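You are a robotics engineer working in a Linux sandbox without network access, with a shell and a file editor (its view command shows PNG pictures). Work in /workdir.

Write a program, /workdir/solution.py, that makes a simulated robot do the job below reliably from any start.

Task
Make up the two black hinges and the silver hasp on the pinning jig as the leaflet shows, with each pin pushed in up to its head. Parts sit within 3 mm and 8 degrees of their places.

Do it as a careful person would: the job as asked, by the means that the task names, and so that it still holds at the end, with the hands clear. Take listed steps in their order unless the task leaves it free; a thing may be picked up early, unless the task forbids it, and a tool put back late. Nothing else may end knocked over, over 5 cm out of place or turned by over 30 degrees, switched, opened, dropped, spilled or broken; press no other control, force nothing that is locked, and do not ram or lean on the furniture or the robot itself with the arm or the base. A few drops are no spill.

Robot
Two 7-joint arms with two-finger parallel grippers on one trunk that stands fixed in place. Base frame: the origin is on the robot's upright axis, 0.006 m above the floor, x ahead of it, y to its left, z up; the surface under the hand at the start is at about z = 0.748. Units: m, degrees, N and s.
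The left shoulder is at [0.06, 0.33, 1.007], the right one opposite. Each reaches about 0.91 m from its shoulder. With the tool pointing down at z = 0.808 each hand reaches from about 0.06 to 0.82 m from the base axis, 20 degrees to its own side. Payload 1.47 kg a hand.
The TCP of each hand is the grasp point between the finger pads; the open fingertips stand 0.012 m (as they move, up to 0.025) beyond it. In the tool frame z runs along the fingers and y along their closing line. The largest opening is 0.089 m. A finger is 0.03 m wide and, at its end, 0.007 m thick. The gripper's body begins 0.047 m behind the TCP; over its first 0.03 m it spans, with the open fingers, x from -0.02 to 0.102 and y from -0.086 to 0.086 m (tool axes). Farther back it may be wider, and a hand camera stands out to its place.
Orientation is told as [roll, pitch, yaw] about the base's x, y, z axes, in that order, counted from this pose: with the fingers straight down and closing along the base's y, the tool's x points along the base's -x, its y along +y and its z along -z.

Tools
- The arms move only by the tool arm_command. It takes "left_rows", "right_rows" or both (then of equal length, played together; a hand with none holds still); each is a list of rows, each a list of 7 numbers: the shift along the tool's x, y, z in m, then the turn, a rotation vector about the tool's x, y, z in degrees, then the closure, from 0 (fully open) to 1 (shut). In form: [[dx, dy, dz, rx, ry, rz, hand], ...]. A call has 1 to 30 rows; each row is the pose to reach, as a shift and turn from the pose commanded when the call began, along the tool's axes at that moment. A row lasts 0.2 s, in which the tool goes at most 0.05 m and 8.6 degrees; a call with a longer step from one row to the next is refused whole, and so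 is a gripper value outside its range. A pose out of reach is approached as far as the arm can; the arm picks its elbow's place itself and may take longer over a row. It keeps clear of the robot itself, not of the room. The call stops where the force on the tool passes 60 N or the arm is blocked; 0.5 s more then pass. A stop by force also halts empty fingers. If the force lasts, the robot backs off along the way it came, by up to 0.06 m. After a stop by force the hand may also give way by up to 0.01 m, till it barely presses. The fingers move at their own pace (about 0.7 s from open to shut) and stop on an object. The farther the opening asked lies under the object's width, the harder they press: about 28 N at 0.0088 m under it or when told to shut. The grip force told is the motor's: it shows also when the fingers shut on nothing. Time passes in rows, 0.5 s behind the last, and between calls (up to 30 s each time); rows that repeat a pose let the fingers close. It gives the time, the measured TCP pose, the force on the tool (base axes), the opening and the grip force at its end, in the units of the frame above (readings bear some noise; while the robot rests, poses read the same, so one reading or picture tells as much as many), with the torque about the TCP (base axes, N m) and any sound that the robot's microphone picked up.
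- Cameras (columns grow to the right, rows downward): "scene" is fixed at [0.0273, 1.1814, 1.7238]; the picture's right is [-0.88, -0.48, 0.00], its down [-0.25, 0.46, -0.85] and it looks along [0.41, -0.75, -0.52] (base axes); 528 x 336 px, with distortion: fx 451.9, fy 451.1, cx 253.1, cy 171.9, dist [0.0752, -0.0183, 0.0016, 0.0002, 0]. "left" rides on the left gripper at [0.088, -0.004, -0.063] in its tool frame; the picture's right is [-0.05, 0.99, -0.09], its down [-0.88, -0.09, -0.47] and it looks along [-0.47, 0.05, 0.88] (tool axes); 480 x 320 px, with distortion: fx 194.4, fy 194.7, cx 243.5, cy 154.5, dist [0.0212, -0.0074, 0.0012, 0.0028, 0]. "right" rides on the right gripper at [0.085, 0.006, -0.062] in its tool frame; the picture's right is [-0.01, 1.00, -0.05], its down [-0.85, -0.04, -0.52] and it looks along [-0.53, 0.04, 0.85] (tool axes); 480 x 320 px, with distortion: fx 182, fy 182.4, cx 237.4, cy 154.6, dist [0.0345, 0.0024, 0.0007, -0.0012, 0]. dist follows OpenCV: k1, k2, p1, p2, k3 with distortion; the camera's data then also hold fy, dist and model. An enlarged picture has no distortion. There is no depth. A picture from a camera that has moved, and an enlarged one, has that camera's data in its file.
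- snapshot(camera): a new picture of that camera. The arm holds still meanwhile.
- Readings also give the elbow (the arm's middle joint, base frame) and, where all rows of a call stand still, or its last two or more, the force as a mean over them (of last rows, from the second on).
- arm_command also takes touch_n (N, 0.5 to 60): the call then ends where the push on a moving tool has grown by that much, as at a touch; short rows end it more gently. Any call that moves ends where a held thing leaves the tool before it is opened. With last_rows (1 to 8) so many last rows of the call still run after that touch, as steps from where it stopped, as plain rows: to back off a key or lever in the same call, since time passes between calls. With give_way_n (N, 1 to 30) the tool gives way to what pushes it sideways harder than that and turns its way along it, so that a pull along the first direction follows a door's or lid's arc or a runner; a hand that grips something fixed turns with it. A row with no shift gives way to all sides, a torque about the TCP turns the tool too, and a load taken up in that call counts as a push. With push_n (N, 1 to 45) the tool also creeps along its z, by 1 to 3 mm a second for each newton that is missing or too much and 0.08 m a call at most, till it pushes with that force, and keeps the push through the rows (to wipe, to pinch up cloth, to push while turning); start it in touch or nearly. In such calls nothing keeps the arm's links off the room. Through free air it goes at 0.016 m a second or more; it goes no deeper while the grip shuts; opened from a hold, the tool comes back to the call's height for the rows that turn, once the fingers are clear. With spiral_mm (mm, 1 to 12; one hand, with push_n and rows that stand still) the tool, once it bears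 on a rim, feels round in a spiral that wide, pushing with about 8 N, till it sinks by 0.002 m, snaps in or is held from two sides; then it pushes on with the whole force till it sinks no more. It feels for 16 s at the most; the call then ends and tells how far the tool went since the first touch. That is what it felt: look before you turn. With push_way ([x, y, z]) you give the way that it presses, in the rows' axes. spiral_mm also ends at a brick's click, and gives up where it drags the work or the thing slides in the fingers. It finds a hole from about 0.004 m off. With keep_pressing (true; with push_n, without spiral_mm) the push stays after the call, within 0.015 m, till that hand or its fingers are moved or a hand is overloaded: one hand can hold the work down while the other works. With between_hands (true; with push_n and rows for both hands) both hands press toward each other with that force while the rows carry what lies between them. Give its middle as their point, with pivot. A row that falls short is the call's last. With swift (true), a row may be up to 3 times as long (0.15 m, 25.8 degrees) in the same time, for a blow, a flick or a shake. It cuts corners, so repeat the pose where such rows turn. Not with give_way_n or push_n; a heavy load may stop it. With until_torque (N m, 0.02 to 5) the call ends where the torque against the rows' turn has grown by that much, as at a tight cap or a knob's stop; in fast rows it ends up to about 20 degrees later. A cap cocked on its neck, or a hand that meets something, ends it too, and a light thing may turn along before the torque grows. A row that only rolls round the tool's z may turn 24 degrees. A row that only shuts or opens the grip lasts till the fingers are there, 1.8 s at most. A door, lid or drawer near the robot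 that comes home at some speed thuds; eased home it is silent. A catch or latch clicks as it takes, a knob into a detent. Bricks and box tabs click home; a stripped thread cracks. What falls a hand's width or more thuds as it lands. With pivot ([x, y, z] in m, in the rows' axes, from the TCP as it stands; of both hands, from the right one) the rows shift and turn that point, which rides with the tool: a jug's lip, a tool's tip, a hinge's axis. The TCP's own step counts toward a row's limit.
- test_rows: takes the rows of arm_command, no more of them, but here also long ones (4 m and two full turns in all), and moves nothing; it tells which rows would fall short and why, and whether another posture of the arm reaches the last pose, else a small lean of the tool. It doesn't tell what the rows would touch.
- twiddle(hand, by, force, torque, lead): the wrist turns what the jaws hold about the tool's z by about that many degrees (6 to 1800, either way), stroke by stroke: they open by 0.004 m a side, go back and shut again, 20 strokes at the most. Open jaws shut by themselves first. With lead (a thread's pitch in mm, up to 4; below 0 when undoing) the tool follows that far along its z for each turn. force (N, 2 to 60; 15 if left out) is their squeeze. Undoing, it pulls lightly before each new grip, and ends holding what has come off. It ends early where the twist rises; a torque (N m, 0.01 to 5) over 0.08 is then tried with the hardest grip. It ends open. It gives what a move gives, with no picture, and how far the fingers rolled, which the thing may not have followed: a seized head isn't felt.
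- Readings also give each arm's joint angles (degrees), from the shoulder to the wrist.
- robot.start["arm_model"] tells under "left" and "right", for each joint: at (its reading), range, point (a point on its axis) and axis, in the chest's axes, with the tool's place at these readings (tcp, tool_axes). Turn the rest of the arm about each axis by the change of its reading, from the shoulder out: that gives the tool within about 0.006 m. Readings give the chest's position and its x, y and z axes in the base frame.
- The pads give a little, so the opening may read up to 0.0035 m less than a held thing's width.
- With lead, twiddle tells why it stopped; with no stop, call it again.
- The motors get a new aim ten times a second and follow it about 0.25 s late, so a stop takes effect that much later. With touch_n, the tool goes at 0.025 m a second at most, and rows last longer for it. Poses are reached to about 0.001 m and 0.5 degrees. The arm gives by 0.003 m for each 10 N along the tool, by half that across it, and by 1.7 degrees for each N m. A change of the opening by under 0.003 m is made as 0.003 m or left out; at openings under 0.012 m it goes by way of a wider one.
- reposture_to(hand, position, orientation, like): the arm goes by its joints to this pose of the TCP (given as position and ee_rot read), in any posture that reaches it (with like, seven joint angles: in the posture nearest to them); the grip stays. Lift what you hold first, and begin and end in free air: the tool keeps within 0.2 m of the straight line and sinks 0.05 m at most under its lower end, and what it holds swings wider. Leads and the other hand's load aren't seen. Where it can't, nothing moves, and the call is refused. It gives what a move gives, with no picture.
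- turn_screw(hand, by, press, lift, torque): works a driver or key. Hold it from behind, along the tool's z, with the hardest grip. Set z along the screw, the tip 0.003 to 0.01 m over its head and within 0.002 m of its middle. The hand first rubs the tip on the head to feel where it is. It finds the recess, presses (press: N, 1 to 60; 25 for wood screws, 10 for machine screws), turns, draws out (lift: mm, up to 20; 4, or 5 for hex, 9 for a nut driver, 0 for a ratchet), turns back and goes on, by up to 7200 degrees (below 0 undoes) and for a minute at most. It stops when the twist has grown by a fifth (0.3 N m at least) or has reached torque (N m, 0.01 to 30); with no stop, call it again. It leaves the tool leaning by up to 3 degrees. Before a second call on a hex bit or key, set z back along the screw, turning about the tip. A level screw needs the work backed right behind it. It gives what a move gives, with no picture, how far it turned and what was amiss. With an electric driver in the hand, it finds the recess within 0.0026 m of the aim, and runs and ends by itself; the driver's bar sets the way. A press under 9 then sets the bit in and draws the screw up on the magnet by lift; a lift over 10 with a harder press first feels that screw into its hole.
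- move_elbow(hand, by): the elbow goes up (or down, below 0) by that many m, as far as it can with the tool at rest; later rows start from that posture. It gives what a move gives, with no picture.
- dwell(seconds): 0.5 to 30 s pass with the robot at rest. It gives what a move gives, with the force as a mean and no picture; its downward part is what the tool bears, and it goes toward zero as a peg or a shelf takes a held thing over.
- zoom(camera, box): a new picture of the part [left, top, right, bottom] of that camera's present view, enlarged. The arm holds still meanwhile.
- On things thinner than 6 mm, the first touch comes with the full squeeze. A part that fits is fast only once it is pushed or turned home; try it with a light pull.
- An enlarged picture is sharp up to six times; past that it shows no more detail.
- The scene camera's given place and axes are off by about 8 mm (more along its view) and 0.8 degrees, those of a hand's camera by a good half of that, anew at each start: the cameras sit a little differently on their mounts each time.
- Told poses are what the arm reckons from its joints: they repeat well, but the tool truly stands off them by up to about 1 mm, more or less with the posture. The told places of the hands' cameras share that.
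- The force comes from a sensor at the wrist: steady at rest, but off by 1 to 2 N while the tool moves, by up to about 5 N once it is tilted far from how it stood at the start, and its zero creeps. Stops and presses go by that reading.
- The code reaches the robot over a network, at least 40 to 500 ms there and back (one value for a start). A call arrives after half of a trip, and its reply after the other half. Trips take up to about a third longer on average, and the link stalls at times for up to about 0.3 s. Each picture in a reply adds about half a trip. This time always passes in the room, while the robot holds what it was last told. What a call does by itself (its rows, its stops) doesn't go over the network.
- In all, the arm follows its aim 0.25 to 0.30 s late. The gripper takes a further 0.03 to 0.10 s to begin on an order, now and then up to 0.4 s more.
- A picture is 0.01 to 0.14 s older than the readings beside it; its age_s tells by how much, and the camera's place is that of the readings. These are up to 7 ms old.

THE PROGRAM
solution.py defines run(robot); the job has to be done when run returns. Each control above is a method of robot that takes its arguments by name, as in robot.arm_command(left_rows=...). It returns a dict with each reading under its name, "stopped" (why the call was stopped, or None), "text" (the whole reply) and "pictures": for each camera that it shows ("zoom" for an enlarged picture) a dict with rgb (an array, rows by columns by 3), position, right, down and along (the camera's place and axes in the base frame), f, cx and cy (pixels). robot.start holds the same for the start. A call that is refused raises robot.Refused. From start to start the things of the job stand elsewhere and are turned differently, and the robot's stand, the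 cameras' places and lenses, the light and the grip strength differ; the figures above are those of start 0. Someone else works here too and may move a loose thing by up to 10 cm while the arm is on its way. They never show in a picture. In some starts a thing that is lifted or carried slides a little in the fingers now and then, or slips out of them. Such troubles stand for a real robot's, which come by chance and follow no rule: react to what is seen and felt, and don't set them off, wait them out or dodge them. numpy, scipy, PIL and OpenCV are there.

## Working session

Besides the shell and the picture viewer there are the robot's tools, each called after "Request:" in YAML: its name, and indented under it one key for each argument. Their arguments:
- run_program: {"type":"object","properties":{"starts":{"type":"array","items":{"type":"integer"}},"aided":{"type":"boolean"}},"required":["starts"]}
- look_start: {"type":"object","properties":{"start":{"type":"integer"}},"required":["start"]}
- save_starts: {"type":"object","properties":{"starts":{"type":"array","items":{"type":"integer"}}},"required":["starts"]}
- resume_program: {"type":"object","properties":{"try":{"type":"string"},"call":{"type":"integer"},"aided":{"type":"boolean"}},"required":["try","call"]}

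Start 0 reads:
t: 0.0
left_position: [0.4287, 0.1747, 1.0784]
left_ee_rot: [0.0, 0.0, -0.1]
left_force: [0.0, 0.0, 0.0]
left_torque: [0.0, 0.0, 0.0]
left_width: 0.0889
left_grip_force: 0.0
left_joint angles: [73.4, -21.6, -41.4, 114.0, -14.3, 82.8, -144.2]
left_elbow: [0.0729, 0.4078, 1.2938]
right_position: [0.4439, -0.1318, 1.0168]
right_ee_rot: [0.0, 0.0, -0.1]
right_force: [0.0, 0.0, 0.0]
right_torque: [0.0, 0.0, 0.0]
right_width: 0.0889
right_grip_force: 0.0
right_joint angles: [53.5, -9.6, -24.4, 118.1, -4.2, 70.7, -149.1]
right_elbow: [0.0759, -0.3441, 1.3041]
chest position: [0.0, -0.0001, 1.0069]
chest axes: [[1.0, -0.0002, 0.0], [0.0002, 1.0, 0.0], [0.0, 0.0, 1.0]]
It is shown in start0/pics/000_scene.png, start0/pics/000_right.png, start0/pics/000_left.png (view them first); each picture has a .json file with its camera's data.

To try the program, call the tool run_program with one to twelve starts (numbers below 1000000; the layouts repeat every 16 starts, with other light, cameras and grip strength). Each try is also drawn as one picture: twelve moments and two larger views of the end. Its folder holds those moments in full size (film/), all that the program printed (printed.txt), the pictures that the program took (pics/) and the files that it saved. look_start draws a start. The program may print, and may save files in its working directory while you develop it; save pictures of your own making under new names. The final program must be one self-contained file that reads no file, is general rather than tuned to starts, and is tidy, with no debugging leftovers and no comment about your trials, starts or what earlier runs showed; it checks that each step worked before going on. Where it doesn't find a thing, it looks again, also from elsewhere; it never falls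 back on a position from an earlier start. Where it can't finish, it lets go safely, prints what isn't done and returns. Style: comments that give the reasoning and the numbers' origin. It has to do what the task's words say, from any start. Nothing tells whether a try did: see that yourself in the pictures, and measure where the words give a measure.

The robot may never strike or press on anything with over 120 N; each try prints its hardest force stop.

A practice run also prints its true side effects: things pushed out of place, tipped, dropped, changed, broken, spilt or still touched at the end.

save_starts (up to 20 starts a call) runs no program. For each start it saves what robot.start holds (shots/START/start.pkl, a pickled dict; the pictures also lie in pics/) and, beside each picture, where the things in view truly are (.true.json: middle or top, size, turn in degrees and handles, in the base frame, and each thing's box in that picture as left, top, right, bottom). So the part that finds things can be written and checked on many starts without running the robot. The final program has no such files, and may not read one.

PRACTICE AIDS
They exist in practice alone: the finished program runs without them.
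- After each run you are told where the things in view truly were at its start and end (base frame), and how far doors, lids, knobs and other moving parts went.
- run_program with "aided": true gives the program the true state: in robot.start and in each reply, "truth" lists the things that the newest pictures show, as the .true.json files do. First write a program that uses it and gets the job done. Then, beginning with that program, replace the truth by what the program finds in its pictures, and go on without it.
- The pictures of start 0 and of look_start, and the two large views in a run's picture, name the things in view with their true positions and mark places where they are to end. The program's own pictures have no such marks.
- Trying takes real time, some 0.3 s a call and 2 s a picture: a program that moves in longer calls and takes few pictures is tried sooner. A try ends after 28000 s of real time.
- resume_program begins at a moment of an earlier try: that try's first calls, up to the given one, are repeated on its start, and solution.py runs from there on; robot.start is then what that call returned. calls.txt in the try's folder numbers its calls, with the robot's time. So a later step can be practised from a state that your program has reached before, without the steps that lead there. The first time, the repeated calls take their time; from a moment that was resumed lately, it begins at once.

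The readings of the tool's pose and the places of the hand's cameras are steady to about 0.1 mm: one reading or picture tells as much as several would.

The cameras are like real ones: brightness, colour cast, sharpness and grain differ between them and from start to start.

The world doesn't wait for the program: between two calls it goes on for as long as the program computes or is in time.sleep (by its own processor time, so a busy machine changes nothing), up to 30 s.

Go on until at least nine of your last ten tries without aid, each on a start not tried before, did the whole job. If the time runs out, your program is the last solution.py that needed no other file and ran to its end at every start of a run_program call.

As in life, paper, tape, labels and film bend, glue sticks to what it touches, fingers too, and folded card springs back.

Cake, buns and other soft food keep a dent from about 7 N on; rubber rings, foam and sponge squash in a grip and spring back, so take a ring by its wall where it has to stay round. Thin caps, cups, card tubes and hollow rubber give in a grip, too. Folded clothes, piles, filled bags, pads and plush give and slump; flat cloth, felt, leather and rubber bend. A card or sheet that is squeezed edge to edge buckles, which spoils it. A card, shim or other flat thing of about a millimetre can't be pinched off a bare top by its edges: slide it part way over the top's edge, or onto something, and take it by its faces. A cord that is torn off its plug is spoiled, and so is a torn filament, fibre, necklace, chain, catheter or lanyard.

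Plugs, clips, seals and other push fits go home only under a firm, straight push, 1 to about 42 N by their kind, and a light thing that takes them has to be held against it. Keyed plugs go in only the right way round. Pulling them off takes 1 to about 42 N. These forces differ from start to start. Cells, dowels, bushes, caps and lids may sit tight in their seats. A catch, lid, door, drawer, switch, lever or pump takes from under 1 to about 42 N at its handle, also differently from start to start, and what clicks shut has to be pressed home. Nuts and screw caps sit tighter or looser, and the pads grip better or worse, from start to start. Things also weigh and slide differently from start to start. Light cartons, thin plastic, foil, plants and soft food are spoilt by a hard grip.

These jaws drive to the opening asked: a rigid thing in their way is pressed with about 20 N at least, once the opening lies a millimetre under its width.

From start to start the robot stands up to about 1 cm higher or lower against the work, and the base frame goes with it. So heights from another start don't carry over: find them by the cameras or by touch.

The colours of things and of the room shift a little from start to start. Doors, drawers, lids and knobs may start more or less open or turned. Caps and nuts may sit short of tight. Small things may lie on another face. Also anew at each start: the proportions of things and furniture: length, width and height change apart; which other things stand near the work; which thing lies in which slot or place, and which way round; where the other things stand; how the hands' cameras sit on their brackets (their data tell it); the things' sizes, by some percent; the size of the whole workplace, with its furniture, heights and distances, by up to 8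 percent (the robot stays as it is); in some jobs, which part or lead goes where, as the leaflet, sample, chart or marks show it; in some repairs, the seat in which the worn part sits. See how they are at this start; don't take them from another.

```bash
cd /workdir; ls -laR . | head -50; for f in start0/pics/*.json; do echo $f; cat $f; echo; done; nproc; free -g; python3 -V
```

```text
.:
total 16
drwxr-xr-x  4 agent agent 4096 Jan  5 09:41 .
drwxr-xr-x 22 root  root  4096 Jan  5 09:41 ..
drwxr-xr-x  2 agent agent 4096 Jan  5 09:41 pics
drwxr-xr-x  3 agent agent 4096 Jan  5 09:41 start0

./pics:
total 8
drwxr-xr-x 2 agent agent 4096 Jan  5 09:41 .
drwxr-xr-x 4 agent agent 4096 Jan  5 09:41 ..

./start0:
total 12
drwxr-xr-x 3 agent agent 4096 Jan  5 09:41 .
drwxr-xr-x 4 agent agent 4096 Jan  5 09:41 ..
drwxr-xr-x 2 agent agent 4096 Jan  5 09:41 pics

./start0/pics:
total 740
drwxr-xr-x 2 agent agent   4096 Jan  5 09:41 .
drwxr-xr-x 3 agent agent   4096 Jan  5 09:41 ..
-rw-r--r-- 1 agent agent    274 Jan  1  1970 000_left.json
-rw-r--r-- 1 agent agent 237345 Jan  1  1970 000_left.png
-rw-r--r-- 1 agent agent    276 Jan  1  1970 000_right.json
-rw-r--r-- 1 agent agent 208229 Jan  1  1970 000_right.png
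-rw-r--r-- 1 agent agent    274 Jan  1  1970 000_scene.json
-rw-r--r-- 1 agent agent 287792 Jan  1  1970 000_scene.png
start0/pics/000_left.json
{"position": [0.3412, 0.1706, 1.1425], "right": [0.0562, 0.9946, 0.0869], "down": [0.8806, -0.0903, 0.4651], "along": [0.4705, 0.0504, -0.881], "f": 194.4, "cx": 243.5, "cy": 154.5, "fy": 194.7, "dist": [0.0212, -0.0074, 0.0012, 0.0028, 0], "model": "radial", "age_s": 0.02}
start0/pics/000_right.json
{"position": [0.359, -0.1261, 1.0782], "right": [0.0127, 0.9985, 0.0521], "down": [0.8511, -0.0381, 0.5237], "along": [0.5249, 0.0376, -0.8504], "f": 182.0, "cx": 237.4, "cy": 154.6, "fy": 182.4, "dist": [0.0345, 0.0024, 0.0007, -0.0012, 0], "model": "radial", "age_s": 0.043}
start0/pics/000_scene.json
{"position": [0.0273, 1.1814, 1.7238], "right": [-0.8771, -0.4804, 0.0], "down": [-0.251, 0.4583, -0.8526], "along": [0.4096, -0.7478, -0.5225], "f": 451.9, "cx": 253.1, "cy": 171.9, "fy": 451.1, "dist": [0.0752, -0.0183, 0.0016, 0.0002, 0], "model": "radial", "age_s": 0.1}
2
               total        used        free      shared  buff/cache   available
Mem:               3           0           3           0           0           3
Swap:              0           0           0
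Python 3.13.15
```

View /workdir/start0/pics/000_scene.png

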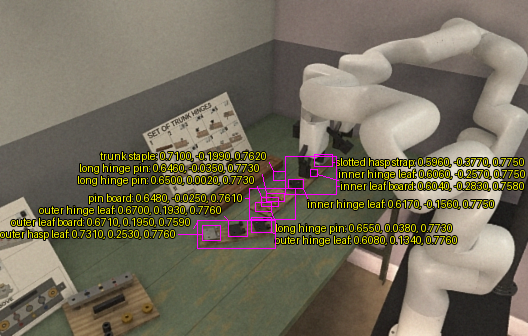

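View /workdir/start0/pics/000_right.png

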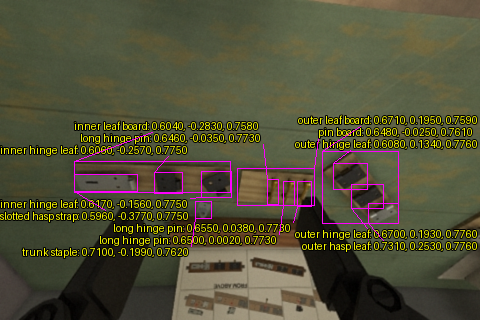

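View /workdir/start0/pics/000_left.png

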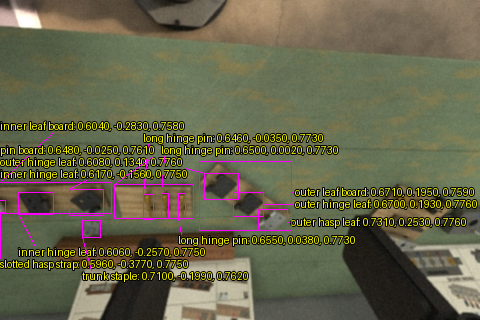

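Request:
save_starts:
  starts: [0,1,2,3,4,5,6,7,8,9,10,11,12,13,14,15]

```text
shots/0: start.pkl, pics/000_scene.true.json, pics/000_right.true.json, pics/000_left.true.json
shots/1: start.pkl, pics/000_scene.true.json, pics/000_right.true.json, pics/000_left.true.json
shots/2: start.pkl, pics/000_scene.true.json, pics/000_right.true.json, pics/000_left.true.json
shots/3: start.pkl, pics/000_scene.true.json, pics/000_right.true.json, pics/000_left.true.json
shots/4: start.pkl, pics/000_scene.true.json, pics/000_right.true.json, pics/000_left.true.json
shots/5: start.pkl, pics/000_scene.true.json, pics/000_right.true.json, pics/000_left.true.json
shots/6: start.pkl, pics/000_scene.true.json, pics/000_right.true.json, pics/000_left.true.json
shots/7: start.pkl, pics/000_scene.true.json, pics/000_right.true.json, pics/000_left.true.json
shots/8: start.pkl, pics/000_scene.true.json, pics/000_right.true.json, pics/000_left.true.json
shots/9: start.pkl, pics/000_scene.true.json, pics/000_right.true.json, pics/000_left.true.json
shots/10: start.pkl, pics/000_scene.true.json, pics/000_right.true.json, pics/000_left.true.json
shots/11: start.pkl, pics/000_scene.true.json, pics/000_right.true.json, pics/000_left.true.json
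shots/12: start.pkl, pics/000_scene.true.json, pics/000_right.true.json, pics/000_left.true.json
shots/13: start.pkl, pics/000_scene.true.json, pics/000_right.true.json, pics/000_left.true.json
shots/14: start.pkl, pics/000_scene.true.json, pics/000_right.true.json, pics/000_left.true.json
shots/15: start.pkl, pics/000_scene.true.json, pics/000_right.true.json, pics/000_left.true.json
```

```bash
cd /workdir; ls -R shots | head -30; cat shots/0/pics/*scene*.true.json; python3 -c "
import pickle
d=pickle.load(open('shots/0/start.pkl','rb'))
for k,v in d.items():
    if k!='pictures': print(k,v)
for k,v in d['pictures'].items(): print(k,{a:(b if a!='rgb' else b.shape) for a,b in v.items()})
"; pip list 2>/dev/null
```

```text
shots:
0
1
10
11
12
13
14
15
2
3
4
5
6
7
8
9

shots/0:
pics
start.pkl

shots/0/pics:
000_left.json
000_left.png
000_left.true.json
000_right.json
000_right.png
000_right.true.json
000_scene.json
{"time_s": 0.0, "things": [{"name": "outer hinge leaf", "centre": [0.67, 0.193, 0.776], "size": [0.052, 0.055, 0.013], "yaw": -136.0, "tilt": 0, "foot_top_z": [0.77, 0.782], "box": [228, 220, 247, 236]}, {"name": "inner hinge leaf", "centre": [0.617, -0.156, 0.775], "size": [0.052, 0.055, 0.013], "yaw": -155.0, "tilt": 0, "foot_top_z": [0.769, 0.781], "box": [288, 179, 303, 188]}, {"name": "long hinge pin", "centre": [0.655, 0.038, 0.773], "size": [0.013, 0.013, 0.071], "yaw": -97.0, "tilt": 89, "foot_top_z": [0.766, 0.78], "box": [255, 202, 271, 211]}, {"name": "outer hinge leaf", "centre": [0.608, 0.134, 0.776], "size": [0.052, 0.055, 0.013], "yaw": -136.0, "tilt": 0, "foot_top_z": [0.77, 0.782], "box": [251, 217, 271, 232]}, {"name": "inner hinge leaf", "centre": [0.606, -0.257, 0.775], "size": [0.052, 0.055, 0.013], "yaw": -95.0, "tilt": 0, "foot_top_z":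 [0.769, 0.781], "box": [310, 169, 317, 176]}, {"name": "long hinge pin", "centre": [0.65, 0.002, 0.773], "size": [0.013, 0.013, 0.071], "yaw": -97.0, "tilt": 89, "foot_top_z": [0.766, 0.78], "box": [261, 197, 278, 206]}, {"name": "outer hasp leaf", "centre": [0.731, 0.253, 0.776], "size": [0.052, 0.055, 0.013], "yaw": -136.0, "tilt": 0, "foot_top_z": [0.77, 0.782], "box": [202, 225, 220, 240]}, {"name": "slotted hasp strap", "centre": [0.596, -0.377, 0.775], "size": [0.11, 0.037, 0.013], "yaw": -95.0, "tilt": 0, "foot_top_z": [0.769, 0.781], "box": [314, 154, 332, 166]}, {"name": "long hinge pin", "centre": [0.646, -0.035, 0.773], "size": [0.013, 0.013, 0.071], "yaw": -97.0, "tilt": 89, "foot_top_z": [0.766, 0.78], "box": [266, 193, 284, 201]}, {"name": "trunk staple", "centre": [0.71, -0.199, 0.762], "size": [0.031, 0.042, 0.029], "yaw": -113.0, "tilt": 0, "foot_top_z": [0.748, 0.777], "box": [273, 171, 285, 180]}, {"name": "inner leaf board", "centre": [0.604, -0.283, 0.758], "size": [0.306, 0.068, 0.021], "yaw": -95.0, "tilt": 0, "foot_top_z": [0.748, 0.769], "box": [285, 156, 336, 194]}, {"name": "pin board", "centre": [0.648, -0.025, 0.761], "size": [0.165, 0.092, 0.026], "yaw": -97.0, "tilt": 0, "foot_top_z": [0.748, 0.773], "box": [249, 188, 295, 219]}, {"name": "outer leaf board", "centre": [0.671, 0.195, 0.759], "size": [0.251, 0.07, 0.022], "yaw": -136.0, "tilt": 0, "foot_top_z": [0.748, 0.77], "box": [197, 220, 275, 248]}]}stopped None
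text t: 0.0
left_position: [0.4287, 0.1747, 1.0784]
left_ee_rot: [0.0, 0.0, -0.1]
left_force: [0.0, 0.0, 0.0]
left_torque: [0.0, 0.0, 0.0]
left_width: 0.0889
left_grip_force: 0.0
left_joint angles: [73.4, -21.6, -41.4, 114.0, -14.3, 82.8, -144.2]
left_elbow: [0.0729, 0.4078, 1.2938]
right_position: [0.4439, -0.1318, 1.0168]
right_ee_rot: [0.0, 0.0, -0.1]
right_force: [0.0, 0.0, 0.0]
right_torque: [0.0, 0.0, 0.0]
right_width: 0.0889
right_grip_force: 0.0
right_joint angles: [53.5, -9.6, -24.4, 118.1, -4.2, 70.7, -149.1]
right_elbow: [0.0759, -0.3441, 1.3041]
chest position: [0.0, -0.0001, 1.0069]
chest axes: [[1.0, -0.0002, 0.0], [0.0002, 1.0, 0.0], [0.0, 0.0, 1.0]]
t 0.0
left_position [0.4287, 0.1747, 1.0784]
left_ee_rot [0.0, 0.0, -0.1]
left_force [0.0, 0.0, 0.0]
left_torque [0.0, 0.0, 0.0]
left_width 0.0889
left_grip_force 0.0
left_joint angles [73.4, -21.6, -41.4, 114.0, -14.3, 82.8, -144.2]
left_elbow [0.0729, 0.4078, 1.2938]
right_position [0.4439, -0.1318, 1.0168]
right_ee_rot [0.0, 0.0, -0.1]
right_force [0.0, 0.0, 0.0]
right_torque [0.0, 0.0, 0.0]
right_width 0.0889
right_grip_force 0.0
right_joint angles [53.5, -9.6, -24.4, 118.1, -4.2, 70.7, -149.1]
right_elbow [0.0759, -0.3441, 1.3041]
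chest position [0.0, -0.0001, 1.0069]
chest axes [[1.0, -0.0002, 0.0], [0.0002, 1.0, 0.0], [0.0, 0.0, 1.0]]
arm_model {'left': {'at': [73.42, -21.62, -41.43, 113.99, -14.25, 82.8, -144.16], 'range': [[-175.0, 175.0], [-116.0, 118.0], [-175.0, 175.0], [-3.0, 181.0], [-175.0, 175.0], [-95.0, 178.0], [-175.0, 175.0]], 'point': [[0.06, 0.33, 0.0], [0.06, 0.33, 0.0], [0.0292, 0.4335, 0.2724], [0.0729, 0.4083, 0.2869], [0.3671, 0.219, 0.3184], [0.3671, 0.219, 0.3184], [0.4286, 0.1746, 0.2213]], 'axis': [[0.0, 0.0, -1.0], [0.9584, 0.2853, 0.0], [0.1051, -0.3531, -0.9297], [0.5431, 0.8035, -0.2438], [-0.8038, 0.5814, 0.1257], [0.5861, 0.8102, 0.0005], [0.0, -0.0006, 1.0]], 'slides': [False, False, False, False, False, False, False], 'tcp': [0.4286, 0.1747, 0.0715], 'tool_axes': [[-1.0, 0.0008, 0.0], [0.0008, 1.0, 0.0006], [0.0, 0.0006, -1.0]]}, 'right': {'at': [53.51, -9.62, -24.4, 118.11, -4.19, 70.73, -149.09], 'range': [[-175.0, 175.0], [-116.0, 118.0], [-175.0, 175.0], [-3.0, 181.0], [-175.0, 175.0], [-95.0, 178.0], [-175.0, 175.0]], 'point': [[0.06, -0.33, 0.0], [0.06, -0.33, 0.0], [0.0309, -0.3694, 0.2889], [0.0764, -0.3444, 0.2969], [0.3789, -0.1706, 0.2567], [0.3789, -0.1706, 0.2567], [0.4441, -0.1317, 0.1597]], 'axis': [[0.0, 0.0, 1.0], [-0.804, 0.5946, 0.0], [-0.0994, -0.1343, 0.9859], [-0.4899, 0.869, 0.069], [0.8107, 0.4833, -0.3303], [-0.5121, 0.859, 0.0], [-0.0003, -0.0001, -1.0]], 'slides': [False, False, False, False, False, False, False], 'tcp': [0.4441, -0.1317, 0.0099], 'tool_axes': [[-1.0, 0.0019, 0.0003], [0.0019, 1.0, -0.0001], [-0.0003, -0.0001, -1.0]]}}
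scene {'position': array([0.0273, 1.1814, 1.7238]), 'right': array([-0.8771, -0.4804,  0.    ]), 'down': array([-0.251 ,  0.4583, -0.8526]), 'along': array([ 0.4096, -0.7478, -0.5225]), 'f': 451.9, 'cx': 253.1, 'cy': 171.9, 'fy': 451.1, 'dist': array([ 0.0752, -0.0183,  0.0016,  0.0002,  0.    ]), 'model': 'radial', 'age_s': 0.1, 'rgb': (336, 528, 3)}
right {'position': array([ 0.359 , -0.1261,  1.0782]), 'right': array([0.0127, 0.9985, 0.0521]), 'down': array([ 0.8511, -0.0381,  0.5237]), 'along': array([ 0.5249,  0.0376, -0.8504]), 'f': 182.0, 'cx': 237.4, 'cy': 154.6, 'fy': 182.4, 'dist': array([ 0.0345,  0.0024,  0.0007, -0.0012,  0.    ]), 'model': 'radial', 'age_s': 0.043, 'rgb': (320, 480, 3)}
left {'position': array([0.3412, 0.1706, 1.1425]), 'right': array([0.0562, 0.9946, 0.0869]), 'down': array([ 0.8806, -0.0903,  0.4651]), 'along': array([ 0.4705,  0.0504, -0.881 ]), 'f': 194.4, 'cx': 243.5, 'cy': 154.5, 'fy': 194.7, 'dist': array([ 0.0212, -0.0074,  0.0012,  0.0028,  0.    ]), 'model': 'radial', 'age_s': 0.02, 'rgb': (320, 480, 3)}
```

```bash
cd /workdir; mkdir -p w; python3 -c "
import pickle,numpy as np,cv2,json
from PIL import Image
print(cv2.__version__, np.__version__)
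for cam in ['scene','right','left']:
    ims=[pickle.load(open(f'shots/{s}/start.pkl','rb'))['pictures'][cam]['rgb'] for s in range(16)]
    print([i.shape for i in ims][:3])
    Image.fromarray(np.vstack([np.hstack(ims[i*4:i*4+4]) for i in range(4)])).save(f'w/all_{cam}.png')
for s in range(16):
    T={}
    for cam in ['scene','right','left']:
        for t in json.load(open(f'shots/{s}/pics/000_{cam}.true.json'))['things']:
            T[(t['name'],tuple(t['centre']))]=t
    d=pickle.load(open(f'shots/{s}/start.pkl','rb'))
    print('---',s,d['left_position'],d['right_position'],d['pictures']['scene']['position'])
    for k in sorted(T):
        t=T[k]; print('  ',t['name'],t['centre'],t['size'],t['yaw'],t['tilt'],t['foot_top_z'],[a for a in t if a not in ('name','centre','size','yaw','tilt','foot_top_z','box')] or '')
" > w/all.txt; head -75 w/all.txt
```

```text
4.12.0 2.3.5
[(336, 528, 3), (336, 528, 3), (336, 528, 3)]
[(320, 480, 3), (320, 480, 3), (320, 480, 3)]
[(320, 480, 3), (320, 480, 3), (320, 480, 3)]
--- 0 [0.4287, 0.1747, 1.0784] [0.4439, -0.1318, 1.0168] [0.0273 1.1814 1.7238]
   inner hinge leaf [0.606, -0.257, 0.775] [0.052, 0.055, 0.013] -95.0 0 [0.769, 0.781] 
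   inner hinge leaf [0.617, -0.156, 0.775] [0.052, 0.055, 0.013] -155.0 0 [0.769, 0.781] 
   inner leaf board [0.604, -0.283, 0.758] [0.306, 0.068, 0.021] -95.0 0 [0.748, 0.769] 
   long hinge pin [0.646, -0.035, 0.773] [0.013, 0.013, 0.071] -97.0 89 [0.766, 0.78] 
   long hinge pin [0.65, 0.002, 0.773] [0.013, 0.013, 0.071] -97.0 89 [0.766, 0.78] 
   long hinge pin [0.655, 0.038, 0.773] [0.013, 0.013, 0.071] -97.0 89 [0.766, 0.78] 
   outer hasp leaf [0.731, 0.253, 0.776] [0.052, 0.055, 0.013] -136.0 0 [0.77, 0.782] 
   outer hinge leaf [0.608, 0.134, 0.776] [0.052, 0.055, 0.013] -136.0 0 [0.77, 0.782] 
   outer hinge leaf [0.67, 0.193, 0.776] [0.052, 0.055, 0.013] -136.0 0 [0.77, 0.782] 
   outer leaf board [0.671, 0.195, 0.759] [0.251, 0.07, 0.022] -136.0 0 [0.748, 0.77] 
   pin board [0.648, -0.025, 0.761] [0.165, 0.092, 0.026] -97.0 0 [0.748, 0.773] 
   slotted hasp strap [0.596, -0.377, 0.775] [0.11, 0.037, 0.013] -95.0 0 [0.769, 0.781] 
   trunk staple [0.71, -0.199, 0.762] [0.031, 0.042, 0.029] -113.0 0 [0.748, 0.777] 
--- 1 [0.3393, 0.1956, 1.1552] [0.3769, -0.1067, 1.0969] [0.3888 0.6922 1.4883]
   inner hinge leaf [0.509, -0.164, 0.854] [0.051, 0.054, 0.012] -74.0 0 [0.847, 0.86] 
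   inner hinge leaf [0.534, -0.252, 0.854] [0.051, 0.054, 0.012] -74.0 0 [0.847, 0.86] 
   inner leaf board [0.541, -0.277, 0.835] [0.31, 0.072, 0.024] -74.0 0 [0.823, 0.847] 
   long hinge pin [0.618, 0.005, 0.85] [0.013, 0.013, 0.07] -110.0 90 [0.843, 0.857] 
   long hinge pin [0.632, 0.046, 0.85] [0.013, 0.013, 0.07] -110.0 90 [0.843, 0.857] 
   long hinge pin [0.647, 0.086, 0.85] [0.013, 0.013, 0.07] -110.0 90 [0.843, 0.857] 
   outer hasp leaf [0.599, 0.312, 0.854] [0.051, 0.054, 0.012] -111.0 0 [0.848, 0.86] 
   outer hinge leaf [0.546, 0.139, 0.854] [0.051, 0.054, 0.012] 159.0 0 [0.848, 0.86] 
   outer hinge leaf [0.568, 0.228, 0.854] [0.051, 0.054, 0.012] -111.0 0 [0.848, 0.86] 
   outer leaf board [0.568, 0.23, 0.836] [0.263, 0.07, 0.025] -111.0 0 [0.823, 0.848] 
   pin board [0.623, 0.015, 0.837] [0.193, 0.091, 0.028] -110.0 0 [0.823, 0.851] 
   slotted hasp strap [0.567, -0.369, 0.854] [0.107, 0.037, 0.012] -74.0 0 [0.847, 0.86] 
   trunk staple [0.666, -0.265, 0.837] [0.03, 0.041, 0.028] -16.0 0 [0.823, 0.852] 
--- 2 [0.3916, 0.0105, 1.1697] [0.4097, -0.3367, 1.0775] [0.149  0.6988 1.6857]
   inner hinge leaf [0.667, 0.15, 0.855] [0.049, 0.051, 0.012] -88.0 0 [0.85, 0.861] 
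   inner hinge leaf [0.67, 0.066, 0.855] [0.049, 0.051, 0.012] -88.0 0 [0.85, 0.861] 
   inner leaf board [0.67, 0.042, 0.838] [0.284, 0.063, 0.023] -88.0 0 [0.827, 0.85] 
   long hinge pin [0.623, -0.149, 0.853] [0.012, 0.012, 0.067] -89.0 90 [0.847, 0.859] 
   long hinge pin [0.624, -0.192, 0.853] [0.012, 0.012, 0.067] -89.0 90 [0.847, 0.859] 
   long hinge pin [0.625, -0.234, 0.853] [0.012, 0.012, 0.067] -89.0 90 [0.847, 0.859] 
   outer hasp leaf [0.595, -0.405, 0.856] [0.049, 0.051, 0.012] -111.0 0 [0.85, 0.862] 
   outer hinge leaf [0.529, -0.578, 0.856] [0.049, 0.051, 0.012] -111.0 0 [0.85, 0.862] 
   outer hinge leaf [0.562, -0.491, 0.856] [0.049, 0.051, 0.012] -111.0 0 [0.85, 0.862] 
   outer leaf board [0.563, -0.489, 0.839] [0.272, 0.069, 0.023] -111.0 0 [0.827, 0.85] 
   pin board [0.626, -0.223, 0.84] [0.19, 0.087, 0.027] -89.0 0 [0.827, 0.854] 
   slotted hasp strap [0.673, -0.046, 0.855] [0.103, 0.035, 0.012] -88.0 0 [0.85, 0.861] 
   trunk staple [0.673, -0.563, 0.84] [0.029, 0.039, 0.027] -71.0 0 [0.827, 0.854] 
--- 3 [0.4725, 0.1397, 1.0045] [0.5782, -0.2814, 0.9513] [0.2131 0.6426 1.2921]
   inner hinge leaf [0.634, -0.087, 0.704] [0.045, 0.047, 0.011] 103.0 0 [0.699, 0.71] 
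   inner hinge leaf [0.65, -0.156, 0.704] [0.045, 0.047, 0.011] 103.0 0 [0.699, 0.71] 
   inner leaf board [0.63, -0.066, 0.688] [0.242, 0.06, 0.021] 103.0 0 [0.678, 0.699] 
   long hinge pin [0.538, -0.274, 0.701] [0.011, 0.011, 0.061] 100.0 90 [0.696, 0.707] 
   long hinge pin [0.544, -0.309, 0.701] [0.011, 0.011, 0.061] 100.0 90 [0.696, 0.707] 
   long hinge pin [0.55, -0.343, 0.701] [0.011, 0.011, 0.061] 100.0 90 [0.696, 0.707] 
   outer hasp leaf [0.768, 0.291, 0.702] [0.045, 0.047, 0.011] -102.0 0 [0.697, 0.707] 
   outer hinge leaf [0.734, 0.128, 0.702] [0.045, 0.047, 0.011] -102.0 0 [0.697, 0.707] 
   outer hinge leaf [0.751, 0.209, 0.702] [0.045, 0.047, 0.011] -102.0 0 [0.697, 0.707] 
   outer leaf board [0.752, 0.211, 0.687] [0.245, 0.057, 0.019] -102.0 0 [0.678, 0.697] 
   pin board [0.538, -0.283, 0.69] [0.158, 0.077, 0.025] 100.0 0 [0.678, 0.702] 
   slotted hasp strap [0.613, 0.006, 0.704] [0.094, 0.032, 0.011] 103.0 0 [0.699, 0.71] 
   trunk staple [0.525, 0.047, 0.69] [0.026, 0.036, 0.025] -61.0 0 [0.678, 0.702] 
--- 4 [0.4494, 0.1109, 1.0561] [0.4392, -0.2173, 1.0255] [0.0978 0.7418 1.6047]
   inner hinge leaf [0.577, -0.326, 0.759] [0.041, 0.043, 0.01] -107.0 0 [0.754, 0.764] 
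   inner hinge leaf [0.6, -0.251, 0.759] [0.041, 0.043, 0.01] -107.0 0 [0.754, 0.764] 
   inner leaf board [0.571, -0.347, 0.743] [0.263, 0.064, 0.021] -107.0 0 [0.733, 0.754] 
   long hinge pin [0.57, -0.113, 0.756] [0.01, 0.01, 0.056] -114.0 90 [0.751, 0.761] 
   long hinge pin [0.584, -0.081, 0.756] [0.01, 0.01, 0.056] -114.0 90 [0.751, 0.761] 
   long hinge pin [0.598, -0.049, 0.756] [0.01, 0.01, 0.056] -114.0 90 [0.751, 0.761] 
   outer hasp leaf [0.557, 0.194, 0.757] [0.041, 0.043, 0.01] -89.0 0 [0.752, 0.762] 
   outer hinge leaf [0.558, 0.119, 0.757] [0.041, 0.043, 0.01] -89.0 0 [0.752, 0.762] 
   outer hinge leaf [0.56, 0.043, 0.757] [0.041, 0.043, 0.01] -89.0 0 [0.752, 0.762] 
   outer leaf board [0.558, 0.12, 0.742] [0.222, 0.055, 0.019] -89.0 0 [0.733, 0.752] 
   pin board [0.575, -0.105, 0.745] [0.156, 0.082, 0.024] -114.0 0 [0.733, 0.757] 
   slotted hasp strap [0.548, -0.425, 0.759] [0.086, 0.029, 0.01] -107.0 0 [0.754, 0.764] 
   trunk staple [0.688, 0.008, 0.744] [0.024, 0.033, 0.023] 36.0 0 [0.733, 0.756] 
--- 5 [0.3776, 0.1041, 1.0742] [0.3803, -0.2633, 1.0872] [0.3156 0.3393 1.5874]
```

View /workdir/w/all_scene.png

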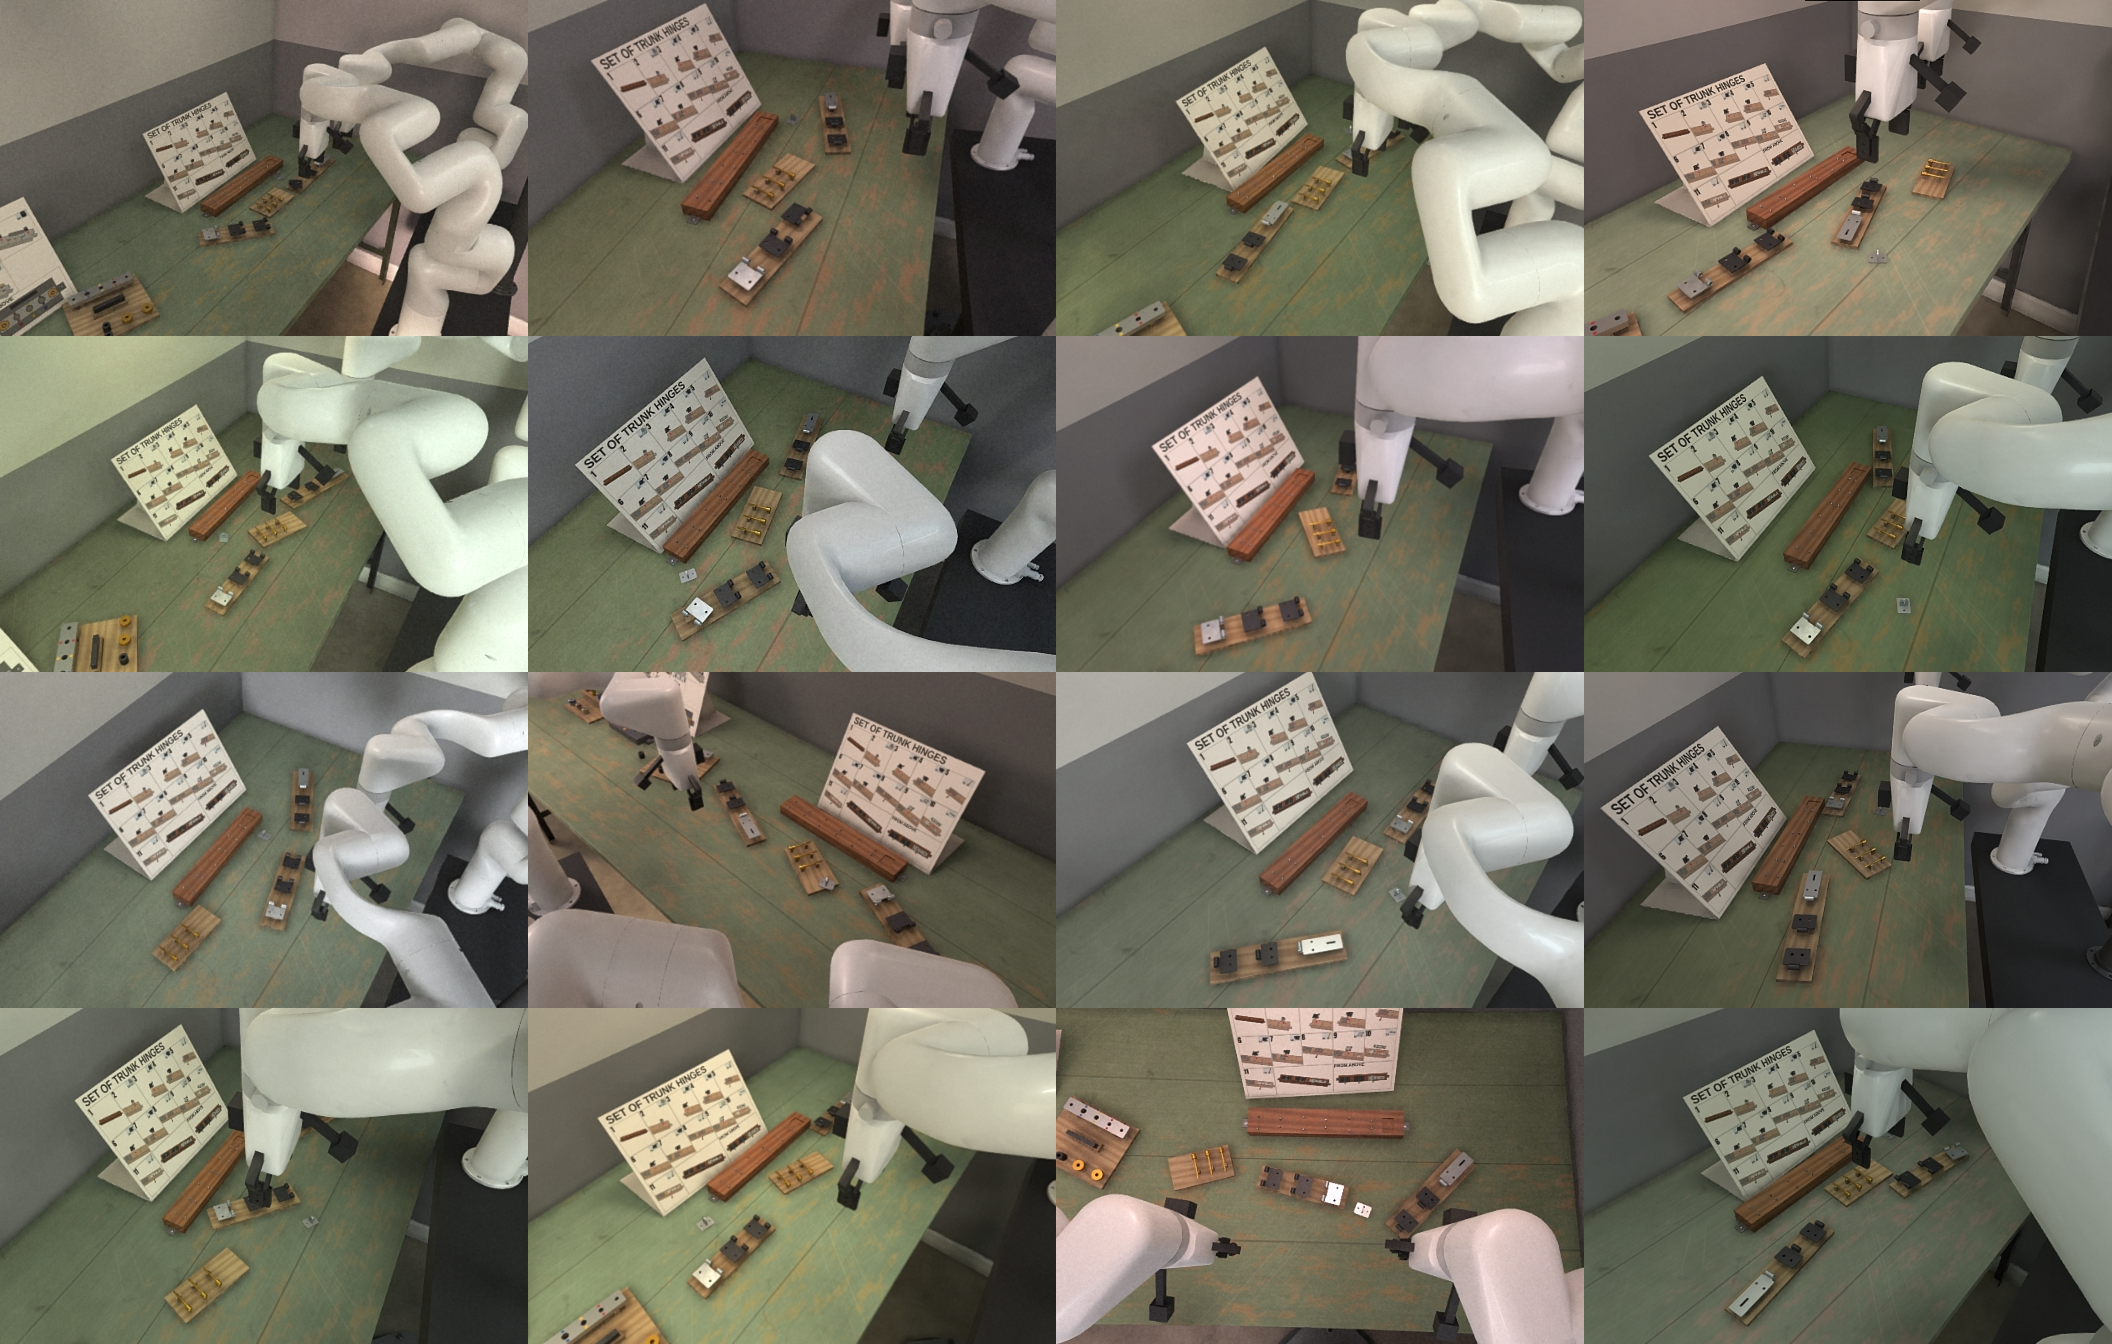

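```bash
cd /workdir; grep -E "^---|board|staple" w/all.txt | cut -c1-110 | tail -56
```

```text
   pin board [0.538, -0.283, 0.69] [0.158, 0.077, 0.025] 100.0 0 [0.678, 0.702] 
   trunk staple [0.525, 0.047, 0.69] [0.026, 0.036, 0.025] -61.0 0 [0.678, 0.702] 
--- 4 [0.4494, 0.1109, 1.0561] [0.4392, -0.2173, 1.0255] [0.0978 0.7418 1.6047]
   inner leaf board [0.571, -0.347, 0.743] [0.263, 0.064, 0.021] -107.0 0 [0.733, 0.754] 
   outer leaf board [0.558, 0.12, 0.742] [0.222, 0.055, 0.019] -89.0 0 [0.733, 0.752] 
   pin board [0.575, -0.105, 0.745] [0.156, 0.082, 0.024] -114.0 0 [0.733, 0.757] 
   trunk staple [0.688, 0.008, 0.744] [0.024, 0.033, 0.023] 36.0 0 [0.733, 0.756] 
--- 5 [0.3776, 0.1041, 1.0742] [0.3803, -0.2633, 1.0872] [0.3156 0.3393 1.5874]
   outer leaf board [0.596, 0.102, 0.746] [0.264, 0.069, 0.025] -117.0 0 [0.733, 0.759] 
   trunk staple [0.718, 0.104, 0.747] [0.029, 0.04, 0.028] 143.0 0 [0.733, 0.761] 
--- 6 [0.4283, 0.175, 1.0292] [0.4156, -0.2028, 1.0312] [0.3713 0.6473 1.4059]
   inner leaf board [0.588, -0.362, 0.733] [0.263, 0.062, 0.02] -87.0 0 [0.723, 0.743] 
   outer leaf board [0.643, 0.229, 0.733] [0.223, 0.063, 0.02] -146.0 0 [0.723, 0.743] 
   pin board [0.592, -0.068, 0.737] [0.167, 0.076, 0.027] -58.0 0 [0.723, 0.75] 
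   trunk staple [0.512, -0.315, 0.735] [0.025, 0.034, 0.024] 134.0 0 [0.723, 0.747] 
--- 7 [0.4446, 0.1291, 1.0231] [0.365, -0.1435, 1.095] [0.3633 0.5577 1.4979]
   outer leaf board [0.599, 0.163, 0.755] [0.27, 0.065, 0.023] -100.0 0 [0.743, 0.766] 
   pin board [0.57, -0.134, 0.758] [0.17, 0.084, 0.029] -97.0 0 [0.743, 0.772] 
   trunk staple [0.458, 0.096, 0.757] [0.029, 0.039, 0.027] -154.0 0 [0.744, 0.771] 
--- 8 [0.3602, 0.152, 1.1659] [0.3786, -0.1004, 1.0931] [0.2171 0.6702 1.9759]
   outer leaf board [0.544, -0.018, 0.835] [0.265, 0.072, 0.024] -77.0 0 [0.823, 0.847] 
   trunk staple [0.696, -0.173, 0.836] [0.028, 0.038, 0.026] 84.0 0 [0.823, 0.849] 
--- 9 [0.4247, 0.184, 1.0133] [0.3505, -0.6056, 1.0792] [ 0.1551 -0.647   1.6985]
   inner leaf board [0.626, 0.331, 0.75] [0.318, 0.065, 0.025] -101.0 0 [0.737, 0.762] 
   pin board [0.667, 0.001, 0.753] [0.182, 0.092, 0.031] -104.0 0 [0.737, 0.768] 
   trunk staple [0.661, -0.08, 0.763] [0.031, 0.042, 0.029] -148.0 0 [0.749, 0.778] 
--- 10 [0.333, 0.2059, 1.1431] [0.3718, -0.1223, 1.1451] [0.2176 0.5641 1.6723]
   inner leaf board [0.56, 0.368, 0.856] [0.298, 0.072, 0.025] -125.0 0 [0.844, 0.868] 
   outer leaf board [0.615, -0.225, 0.855] [0.278, 0.071, 0.023] -81.0 0 [0.844, 0.866] 
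   pin board [0.612, 0.059, 0.857] [0.174, 0.096, 0.027] -76.0 0 [0.844, 0.87] 
   trunk staple [0.47, 0.052, 0.857] [0.028, 0.038, 0.026] 75.0 0 [0.844, 0.87] 
--- 11 [0.3902, 0.0362, 1.0705] [0.3892, -0.3898, 1.164] [0.3783 0.5987 1.5142]
   inner leaf board [0.594, 0.1, 0.853] [0.3, 0.072, 0.025] -83.0 0 [0.84, 0.865] 
   outer leaf board [0.633, -0.463, 0.851] [0.276, 0.073, 0.022] -93.0 0 [0.84, 0.863] 
   pin board [0.521, -0.157, 0.854] [0.195, 0.087, 0.028] -43.0 0 [0.84, 0.868] 
   trunk staple [0.487, -0.379, 0.854] [0.029, 0.04, 0.028] -102.0 0 [0.84, 0.868] 
--- 12 [0.4552, 0.0843, 0.9975] [0.4598, -0.2884, 0.9743] [0.3314 0.4591 1.4186]
   inner leaf board [0.515, -0.437, 0.659] [0.277, 0.057, 0.021] -123.0 0 [0.649, 0.67] 
   outer leaf board [0.556, -0.102, 0.659] [0.219, 0.061, 0.021] -139.0 0 [0.649, 0.67] 
   pin board [0.574, 0.117, 0.662] [0.167, 0.073, 0.026] -116.0 0 [0.649, 0.675] 
   trunk staple [0.417, -0.108, 0.66] [0.024, 0.033, 0.023] 141.0 0 [0.649, 0.672] 
--- 13 [0.4248, 0.1835, 1.0446] [0.5118, -0.2088, 0.9719] [0.3088 0.583  1.4837]
   inner leaf board [0.706, -0.328, 0.732] [0.24, 0.058, 0.021] -94.0 0 [0.721, 0.742] 
   outer leaf board [0.649, 0.268, 0.732] [0.227, 0.058, 0.022] -95.0 0 [0.721, 0.743] 
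   pin board [0.661, -0.038, 0.734] [0.171, 0.076, 0.025] -110.0 0 [0.721, 0.746] 
   trunk staple [0.763, 0.242, 0.734] [0.028, 0.037, 0.026] 166.0 0 [0.721, 0.747] 
--- 14 [0.4478, 0.2908, 1.0212] [0.4877, -0.0819, 1.0505] [0.4526 0.0801 1.7055]
   inner leaf board [0.646, -0.142, 0.715] [0.251, 0.061, 0.021] -36.0 0 [0.705, 0.725] 
   outer leaf board [0.617, 0.16, 0.715] [0.216, 0.057, 0.021] 85.0 0 [0.705, 0.725] 
   pin board [0.627, 0.409, 0.716] [0.146, 0.081, 0.023] 113.0 0 [0.705, 0.728] 
   trunk staple [0.585, 0.011, 0.717] [0.027, 0.036, 0.025] -13.0 0 [0.705, 0.73] 
--- 15 [0.4325, 0.1646, 1.0374] [0.5945, -0.2417, 0.9856] [0.1401 0.6296 1.4694]
   inner leaf board [0.579, 0.285, 0.714] [0.27, 0.062, 0.02] 92.0 0 [0.704, 0.724] 
   outer leaf board [0.479, -0.162, 0.715] [0.246, 0.057, 0.022] 76.0 0 [0.704, 0.726] 
   pin board [0.606, -0.018, 0.716] [0.166, 0.084, 0.025] -100.0 0 [0.704, 0.729] 
   trunk staple [0.65, -0.233, 0.717] [0.028, 0.039, 0.027] 177.0 0 [0.704, 0.73] 
```

```bash
cd /workdir; mkdir -p src; cat > src/base0.py <<'EOF'
import numpy as np, cv2, pickle
from scipy.spatial.transform import Rotation as Rot
DOWN = np.diag([-1.0, 1.0, -1.0])
def rot_of(rpy):
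    return Rot.from_euler('xyz', rpy, degrees=True).as_matrix() @ DOWN
class Arm:
    def __init__(s, robot, name):
        s.robot, s.name = robot, name
        s.p = np.array(robot.start[name+'_position']); s.R = rot_of(robot.start[name+'_ee_rot']); s.g = 0.0
        s.last = robot.start
    def move(s, p=None, R=None, g=None, step=0.04, turn=8.0, **kw):
        p = s.p if p is None else np.array(p, float); R = s.R if R is None else R; g = s.g if g is None else g
        while True:
            d = s.R.T @ (p - s.p); rv = Rot.from_matrix(s.R.T @ R).as_rotvec(degrees=True)
            n = max(1, int(np.ceil(max(np.linalg.norm(d)/step, np.linalg.norm(rv)/turn))))
            m = min(n, 30)
            rows = [[*(d*i/n), *(rv*i/n), g] for i in range(1, m+1)]
            rows = [[float(x) for x in r] for r in rows]
            s.last = s.robot.arm_command(**{s.name+'_rows': rows}, **kw)
            s.p = s.p + s.R @ d*m/n; s.R = s.R @ Rot.from_rotvec(rv*m/n, degrees=True).as_matrix(); s.g = g
            if m == n or s.last['stopped']: break
        print('move', s.name, np.round(p,4), s.last[s.name+'_position'], s.last[s.name+'_ee_rot'], s.last['stopped'])
        return s.last
EOF
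cat src/base0.py > solution.py; cat >> solution.py <<'EOF'
def run(robot):
    print(robot.start.get('truth'))
    out={}
    a = Arm(robot,'right'); l=Arm(robot,'left')
    l.move([0.35,0.4,1.08])
    r=a.move([0.62,-0.08,1.0], rot_of([0,-40,0]))
    print(r['text']); print(r.keys(), r['pictures'].keys())
    r=robot.snapshot(camera='right'); print(r['text']); print(r.keys())
    r=robot.zoom(camera='right',box=[120,40,360,200]); print(r['text']); print({k:(v if k!='rgb' else v.shape) for k,v in r['pictures']['zoom'].items()})
    r=robot.zoom(camera='scene',box=[130,80,300,220]); print(r['text']); print({k:(v if k!='rgb' else v.shape) for k,v in r['pictures']['zoom'].items()})
    r=a.move([0.70,-0.08,0.95], rot_of([0,10,0]))
    r=robot.snapshot(camera='right'); print(r.get('truth'))
    r=robot.zoom(camera='right',box=[0,60,240,220])
    r=robot.zoom(camera='right',box=[240,60,480,220])
EOF
```

```text
(no output)
```

Request:
run_program:
  starts: [0]
  aided: true

```text
start 0: the program ran to its end; ended at 8 s after 9 calls; force stops 0; side effects: none; picture: runs/002_start0/film.png
truly, at the start (base frame, m): outer hinge leaf middle [0.67, 0.193, 0.776], turned -136.0 degrees; inner hinge leaf middle [0.617, -0.156, 0.775], turned -155.0 degrees; long hinge pin middle [0.655, 0.038, 0.773], turned -97.0 degrees; outer hinge leaf middle [0.608, 0.134, 0.776], turned -136.0 degrees; inner hinge leaf middle [0.606, -0.257, 0.775], turned -95.0 degrees; long hinge pin middle [0.65, 0.002, 0.773], turned -97.0 degrees; outer hasp leaf middle [0.731, 0.253, 0.776], turned -136.0 degrees; slotted hasp strap middle [0.596, -0.377, 0.775], turned -95.0 degrees; long hinge pin middle [0.646, -0.035, 0.773], turned -97.0 degrees; trunk staple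 middle [0.71, -0.199, 0.762], turned -113.0 degrees; inner leaf board middle [0.604, -0.283, 0.758], turned -95.0 degrees; pin board middle [0.648, -0.025, 0.761], turned -97.0 degrees; outer leaf board middle [0.671, 0.195, 0.759], turned -136.0 degrees
truly, at the end (base frame, m): outer hinge leaf middle [0.67, 0.193, 0.776], turned -136.0 degrees; inner hinge leaf middle [0.617, -0.156, 0.775], turned -155.0 degrees; long hinge pin middle [0.655, 0.038, 0.773], turned -97.0 degrees; outer hinge leaf middle [0.608, 0.134, 0.776], turned -136.0 degrees; inner hinge leaf middle [0.606, -0.257, 0.775], turned -95.0 degrees; long hinge pin middle [0.65, 0.002, 0.773], turned -97.0 degrees; outer hasp leaf middle [0.731, 0.253, 0.776], turned -136.0 degrees; slotted hasp strap middle [0.596, -0.377, 0.775], turned -95.0 degrees; long hinge pin middle [0.646, -0.035, 0.773], turned -97.0 degrees; trunk staple middle [0.71, -0.199, 0.762], turned -113.0 degrees; pin board middle [0.648, -0.025, 0.761], turned -97.0 degrees; inner leaf board middle [0.604, -0.283, 0.758], turned -95.0 degrees; leaflet middle [0.974, -0.052, 0.886], turned -95.0 degrees; outer leaf board middle [0.671, 0.195, 0.759], turned -136.0 degrees
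 'cy': 228.5, 'age_s': 0.018, 'rgb': (320, 480, 3)}
2.39 times; it has an f, cx and cy of its own
{'position': array([0.0273, 1.1814, 1.7238]), 'right': array([-0.8771, -0.4804,  0.    ]), 'down': array([-0.251 ,  0.4583, -0.8526]), 'along': array([ 0.4096, -0.7478, -0.5225]), 'f': 1081.0, 'cx': 354.3, 'cy': 219.6, 'age_s': 0.066, 'rgb': (335, 528, 3)}
move right [ 0.7  -0.08  0.95] [0.6899, -0.0799, 0.9564] [0.1, 3.7, 0.0] None
[{'name': 'outer hinge leaf', 'centre': [0.67, 0.193, 0.776], 'size': [0.052, 0.055, 0.013], 'yaw': -136.0, 'tilt': 0, 'foot_top_z': [0.77, 0.782]}, {'name': 'inner hinge leaf', 'centre': [0.617, -0.156, 0.775], 'size': [0.052, 0.055, 0.013], 'yaw': -155.0, 'tilt': 0, 'foot_top_z': [0.769, 0.781]}, {'name': 'long hinge pin', 'centre': [0.655, 0.038, 0.773], 'size': [0.013, 0.013, 0.071], 'yaw': -97.0, 'tilt': 89, 'foot_top_z': [0.766, 0.78]}, {'name': 'outer hinge leaf', 'centre': [0.608, 0.134, 0.776], 'size': [0.052, 0.055, 0.013], 'yaw': -136.0, 'tilt': 0, 'foot_top_z': [0.77, 0.782]}, {'name': 'inner hinge leaf', 'centre': [0.606, -0.257, 0.775], 'size': [0.052, 0.055, 0.013], 'yaw': -95.0, 'tilt': 0, 'foot_top_z': [0.769, 0.781]}, {'name': 'long hinge pin', 'centre': [0.65, 0.002, 0.773], 'size': [0.013, 0.013, 0.071], 'yaw': -97.0, 'tilt': 89, 'foot_top_z': [0.766, 0.78]}, {'name': 'outer hasp leaf', 'centre': [0.731, 0.253, 0.776], 'size': [0.052, 0.055, 0.013], 'yaw': -136.0, 'tilt': 0, 'foot_top_z': [0.77, 0.782]}, {'name': 'slotted hasp strap', 'centre': [0.596, -0.377, 0.775], 'size': [0.11, 0.037, 0.013], 'yaw': -95.0, 'tilt': 0, 'foot_top_z': [0.769, 0.781]}, {'name': 'long hinge pin', 'centre': [0.646, -0.035, 0.773], 'size': [0.013, 0.013, 0.071], 'yaw': -97.0, 'tilt': 89, 'foot_top_z': [0.766, 0.78]}, {'name': 'trunk staple', 'centre':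 [0.71, -0.199, 0.762], 'size': [0.031, 0.042, 0.029], 'yaw': -113.0, 'tilt': 0, 'foot_top_z': [0.748, 0.777]}, {'name': 'pin board', 'centre': [0.648, -0.025, 0.761], 'size': [0.165, 0.092, 0.026], 'yaw': -97.0, 'tilt': 0, 'foot_top_z': [0.748, 0.773]}, {'name': 'inner leaf board', 'centre': [0.604, -0.283, 0.758], 'size': [0.306, 0.068, 0.021], 'yaw': -95.0, 'tilt': 0, 'foot_top_z': [0.748, 0.769]}, {'name': 'leaflet', 'centre': [0.974, -0.052, 0.886], 'size': [0.465, 0.192, 0.277], 'yaw': -95.0, 'tilt': 0, 'foot_top_z': [0.748, 1.025]}, {'name': 'outer leaf board', 'centre': [0.671, 0.195, 0.759], 'size': [0.251, 0.07, 0.022], 'yaw': -136.0, 'tilt': 0, 'foot_top_z': [0.748, 0.77]}]
```

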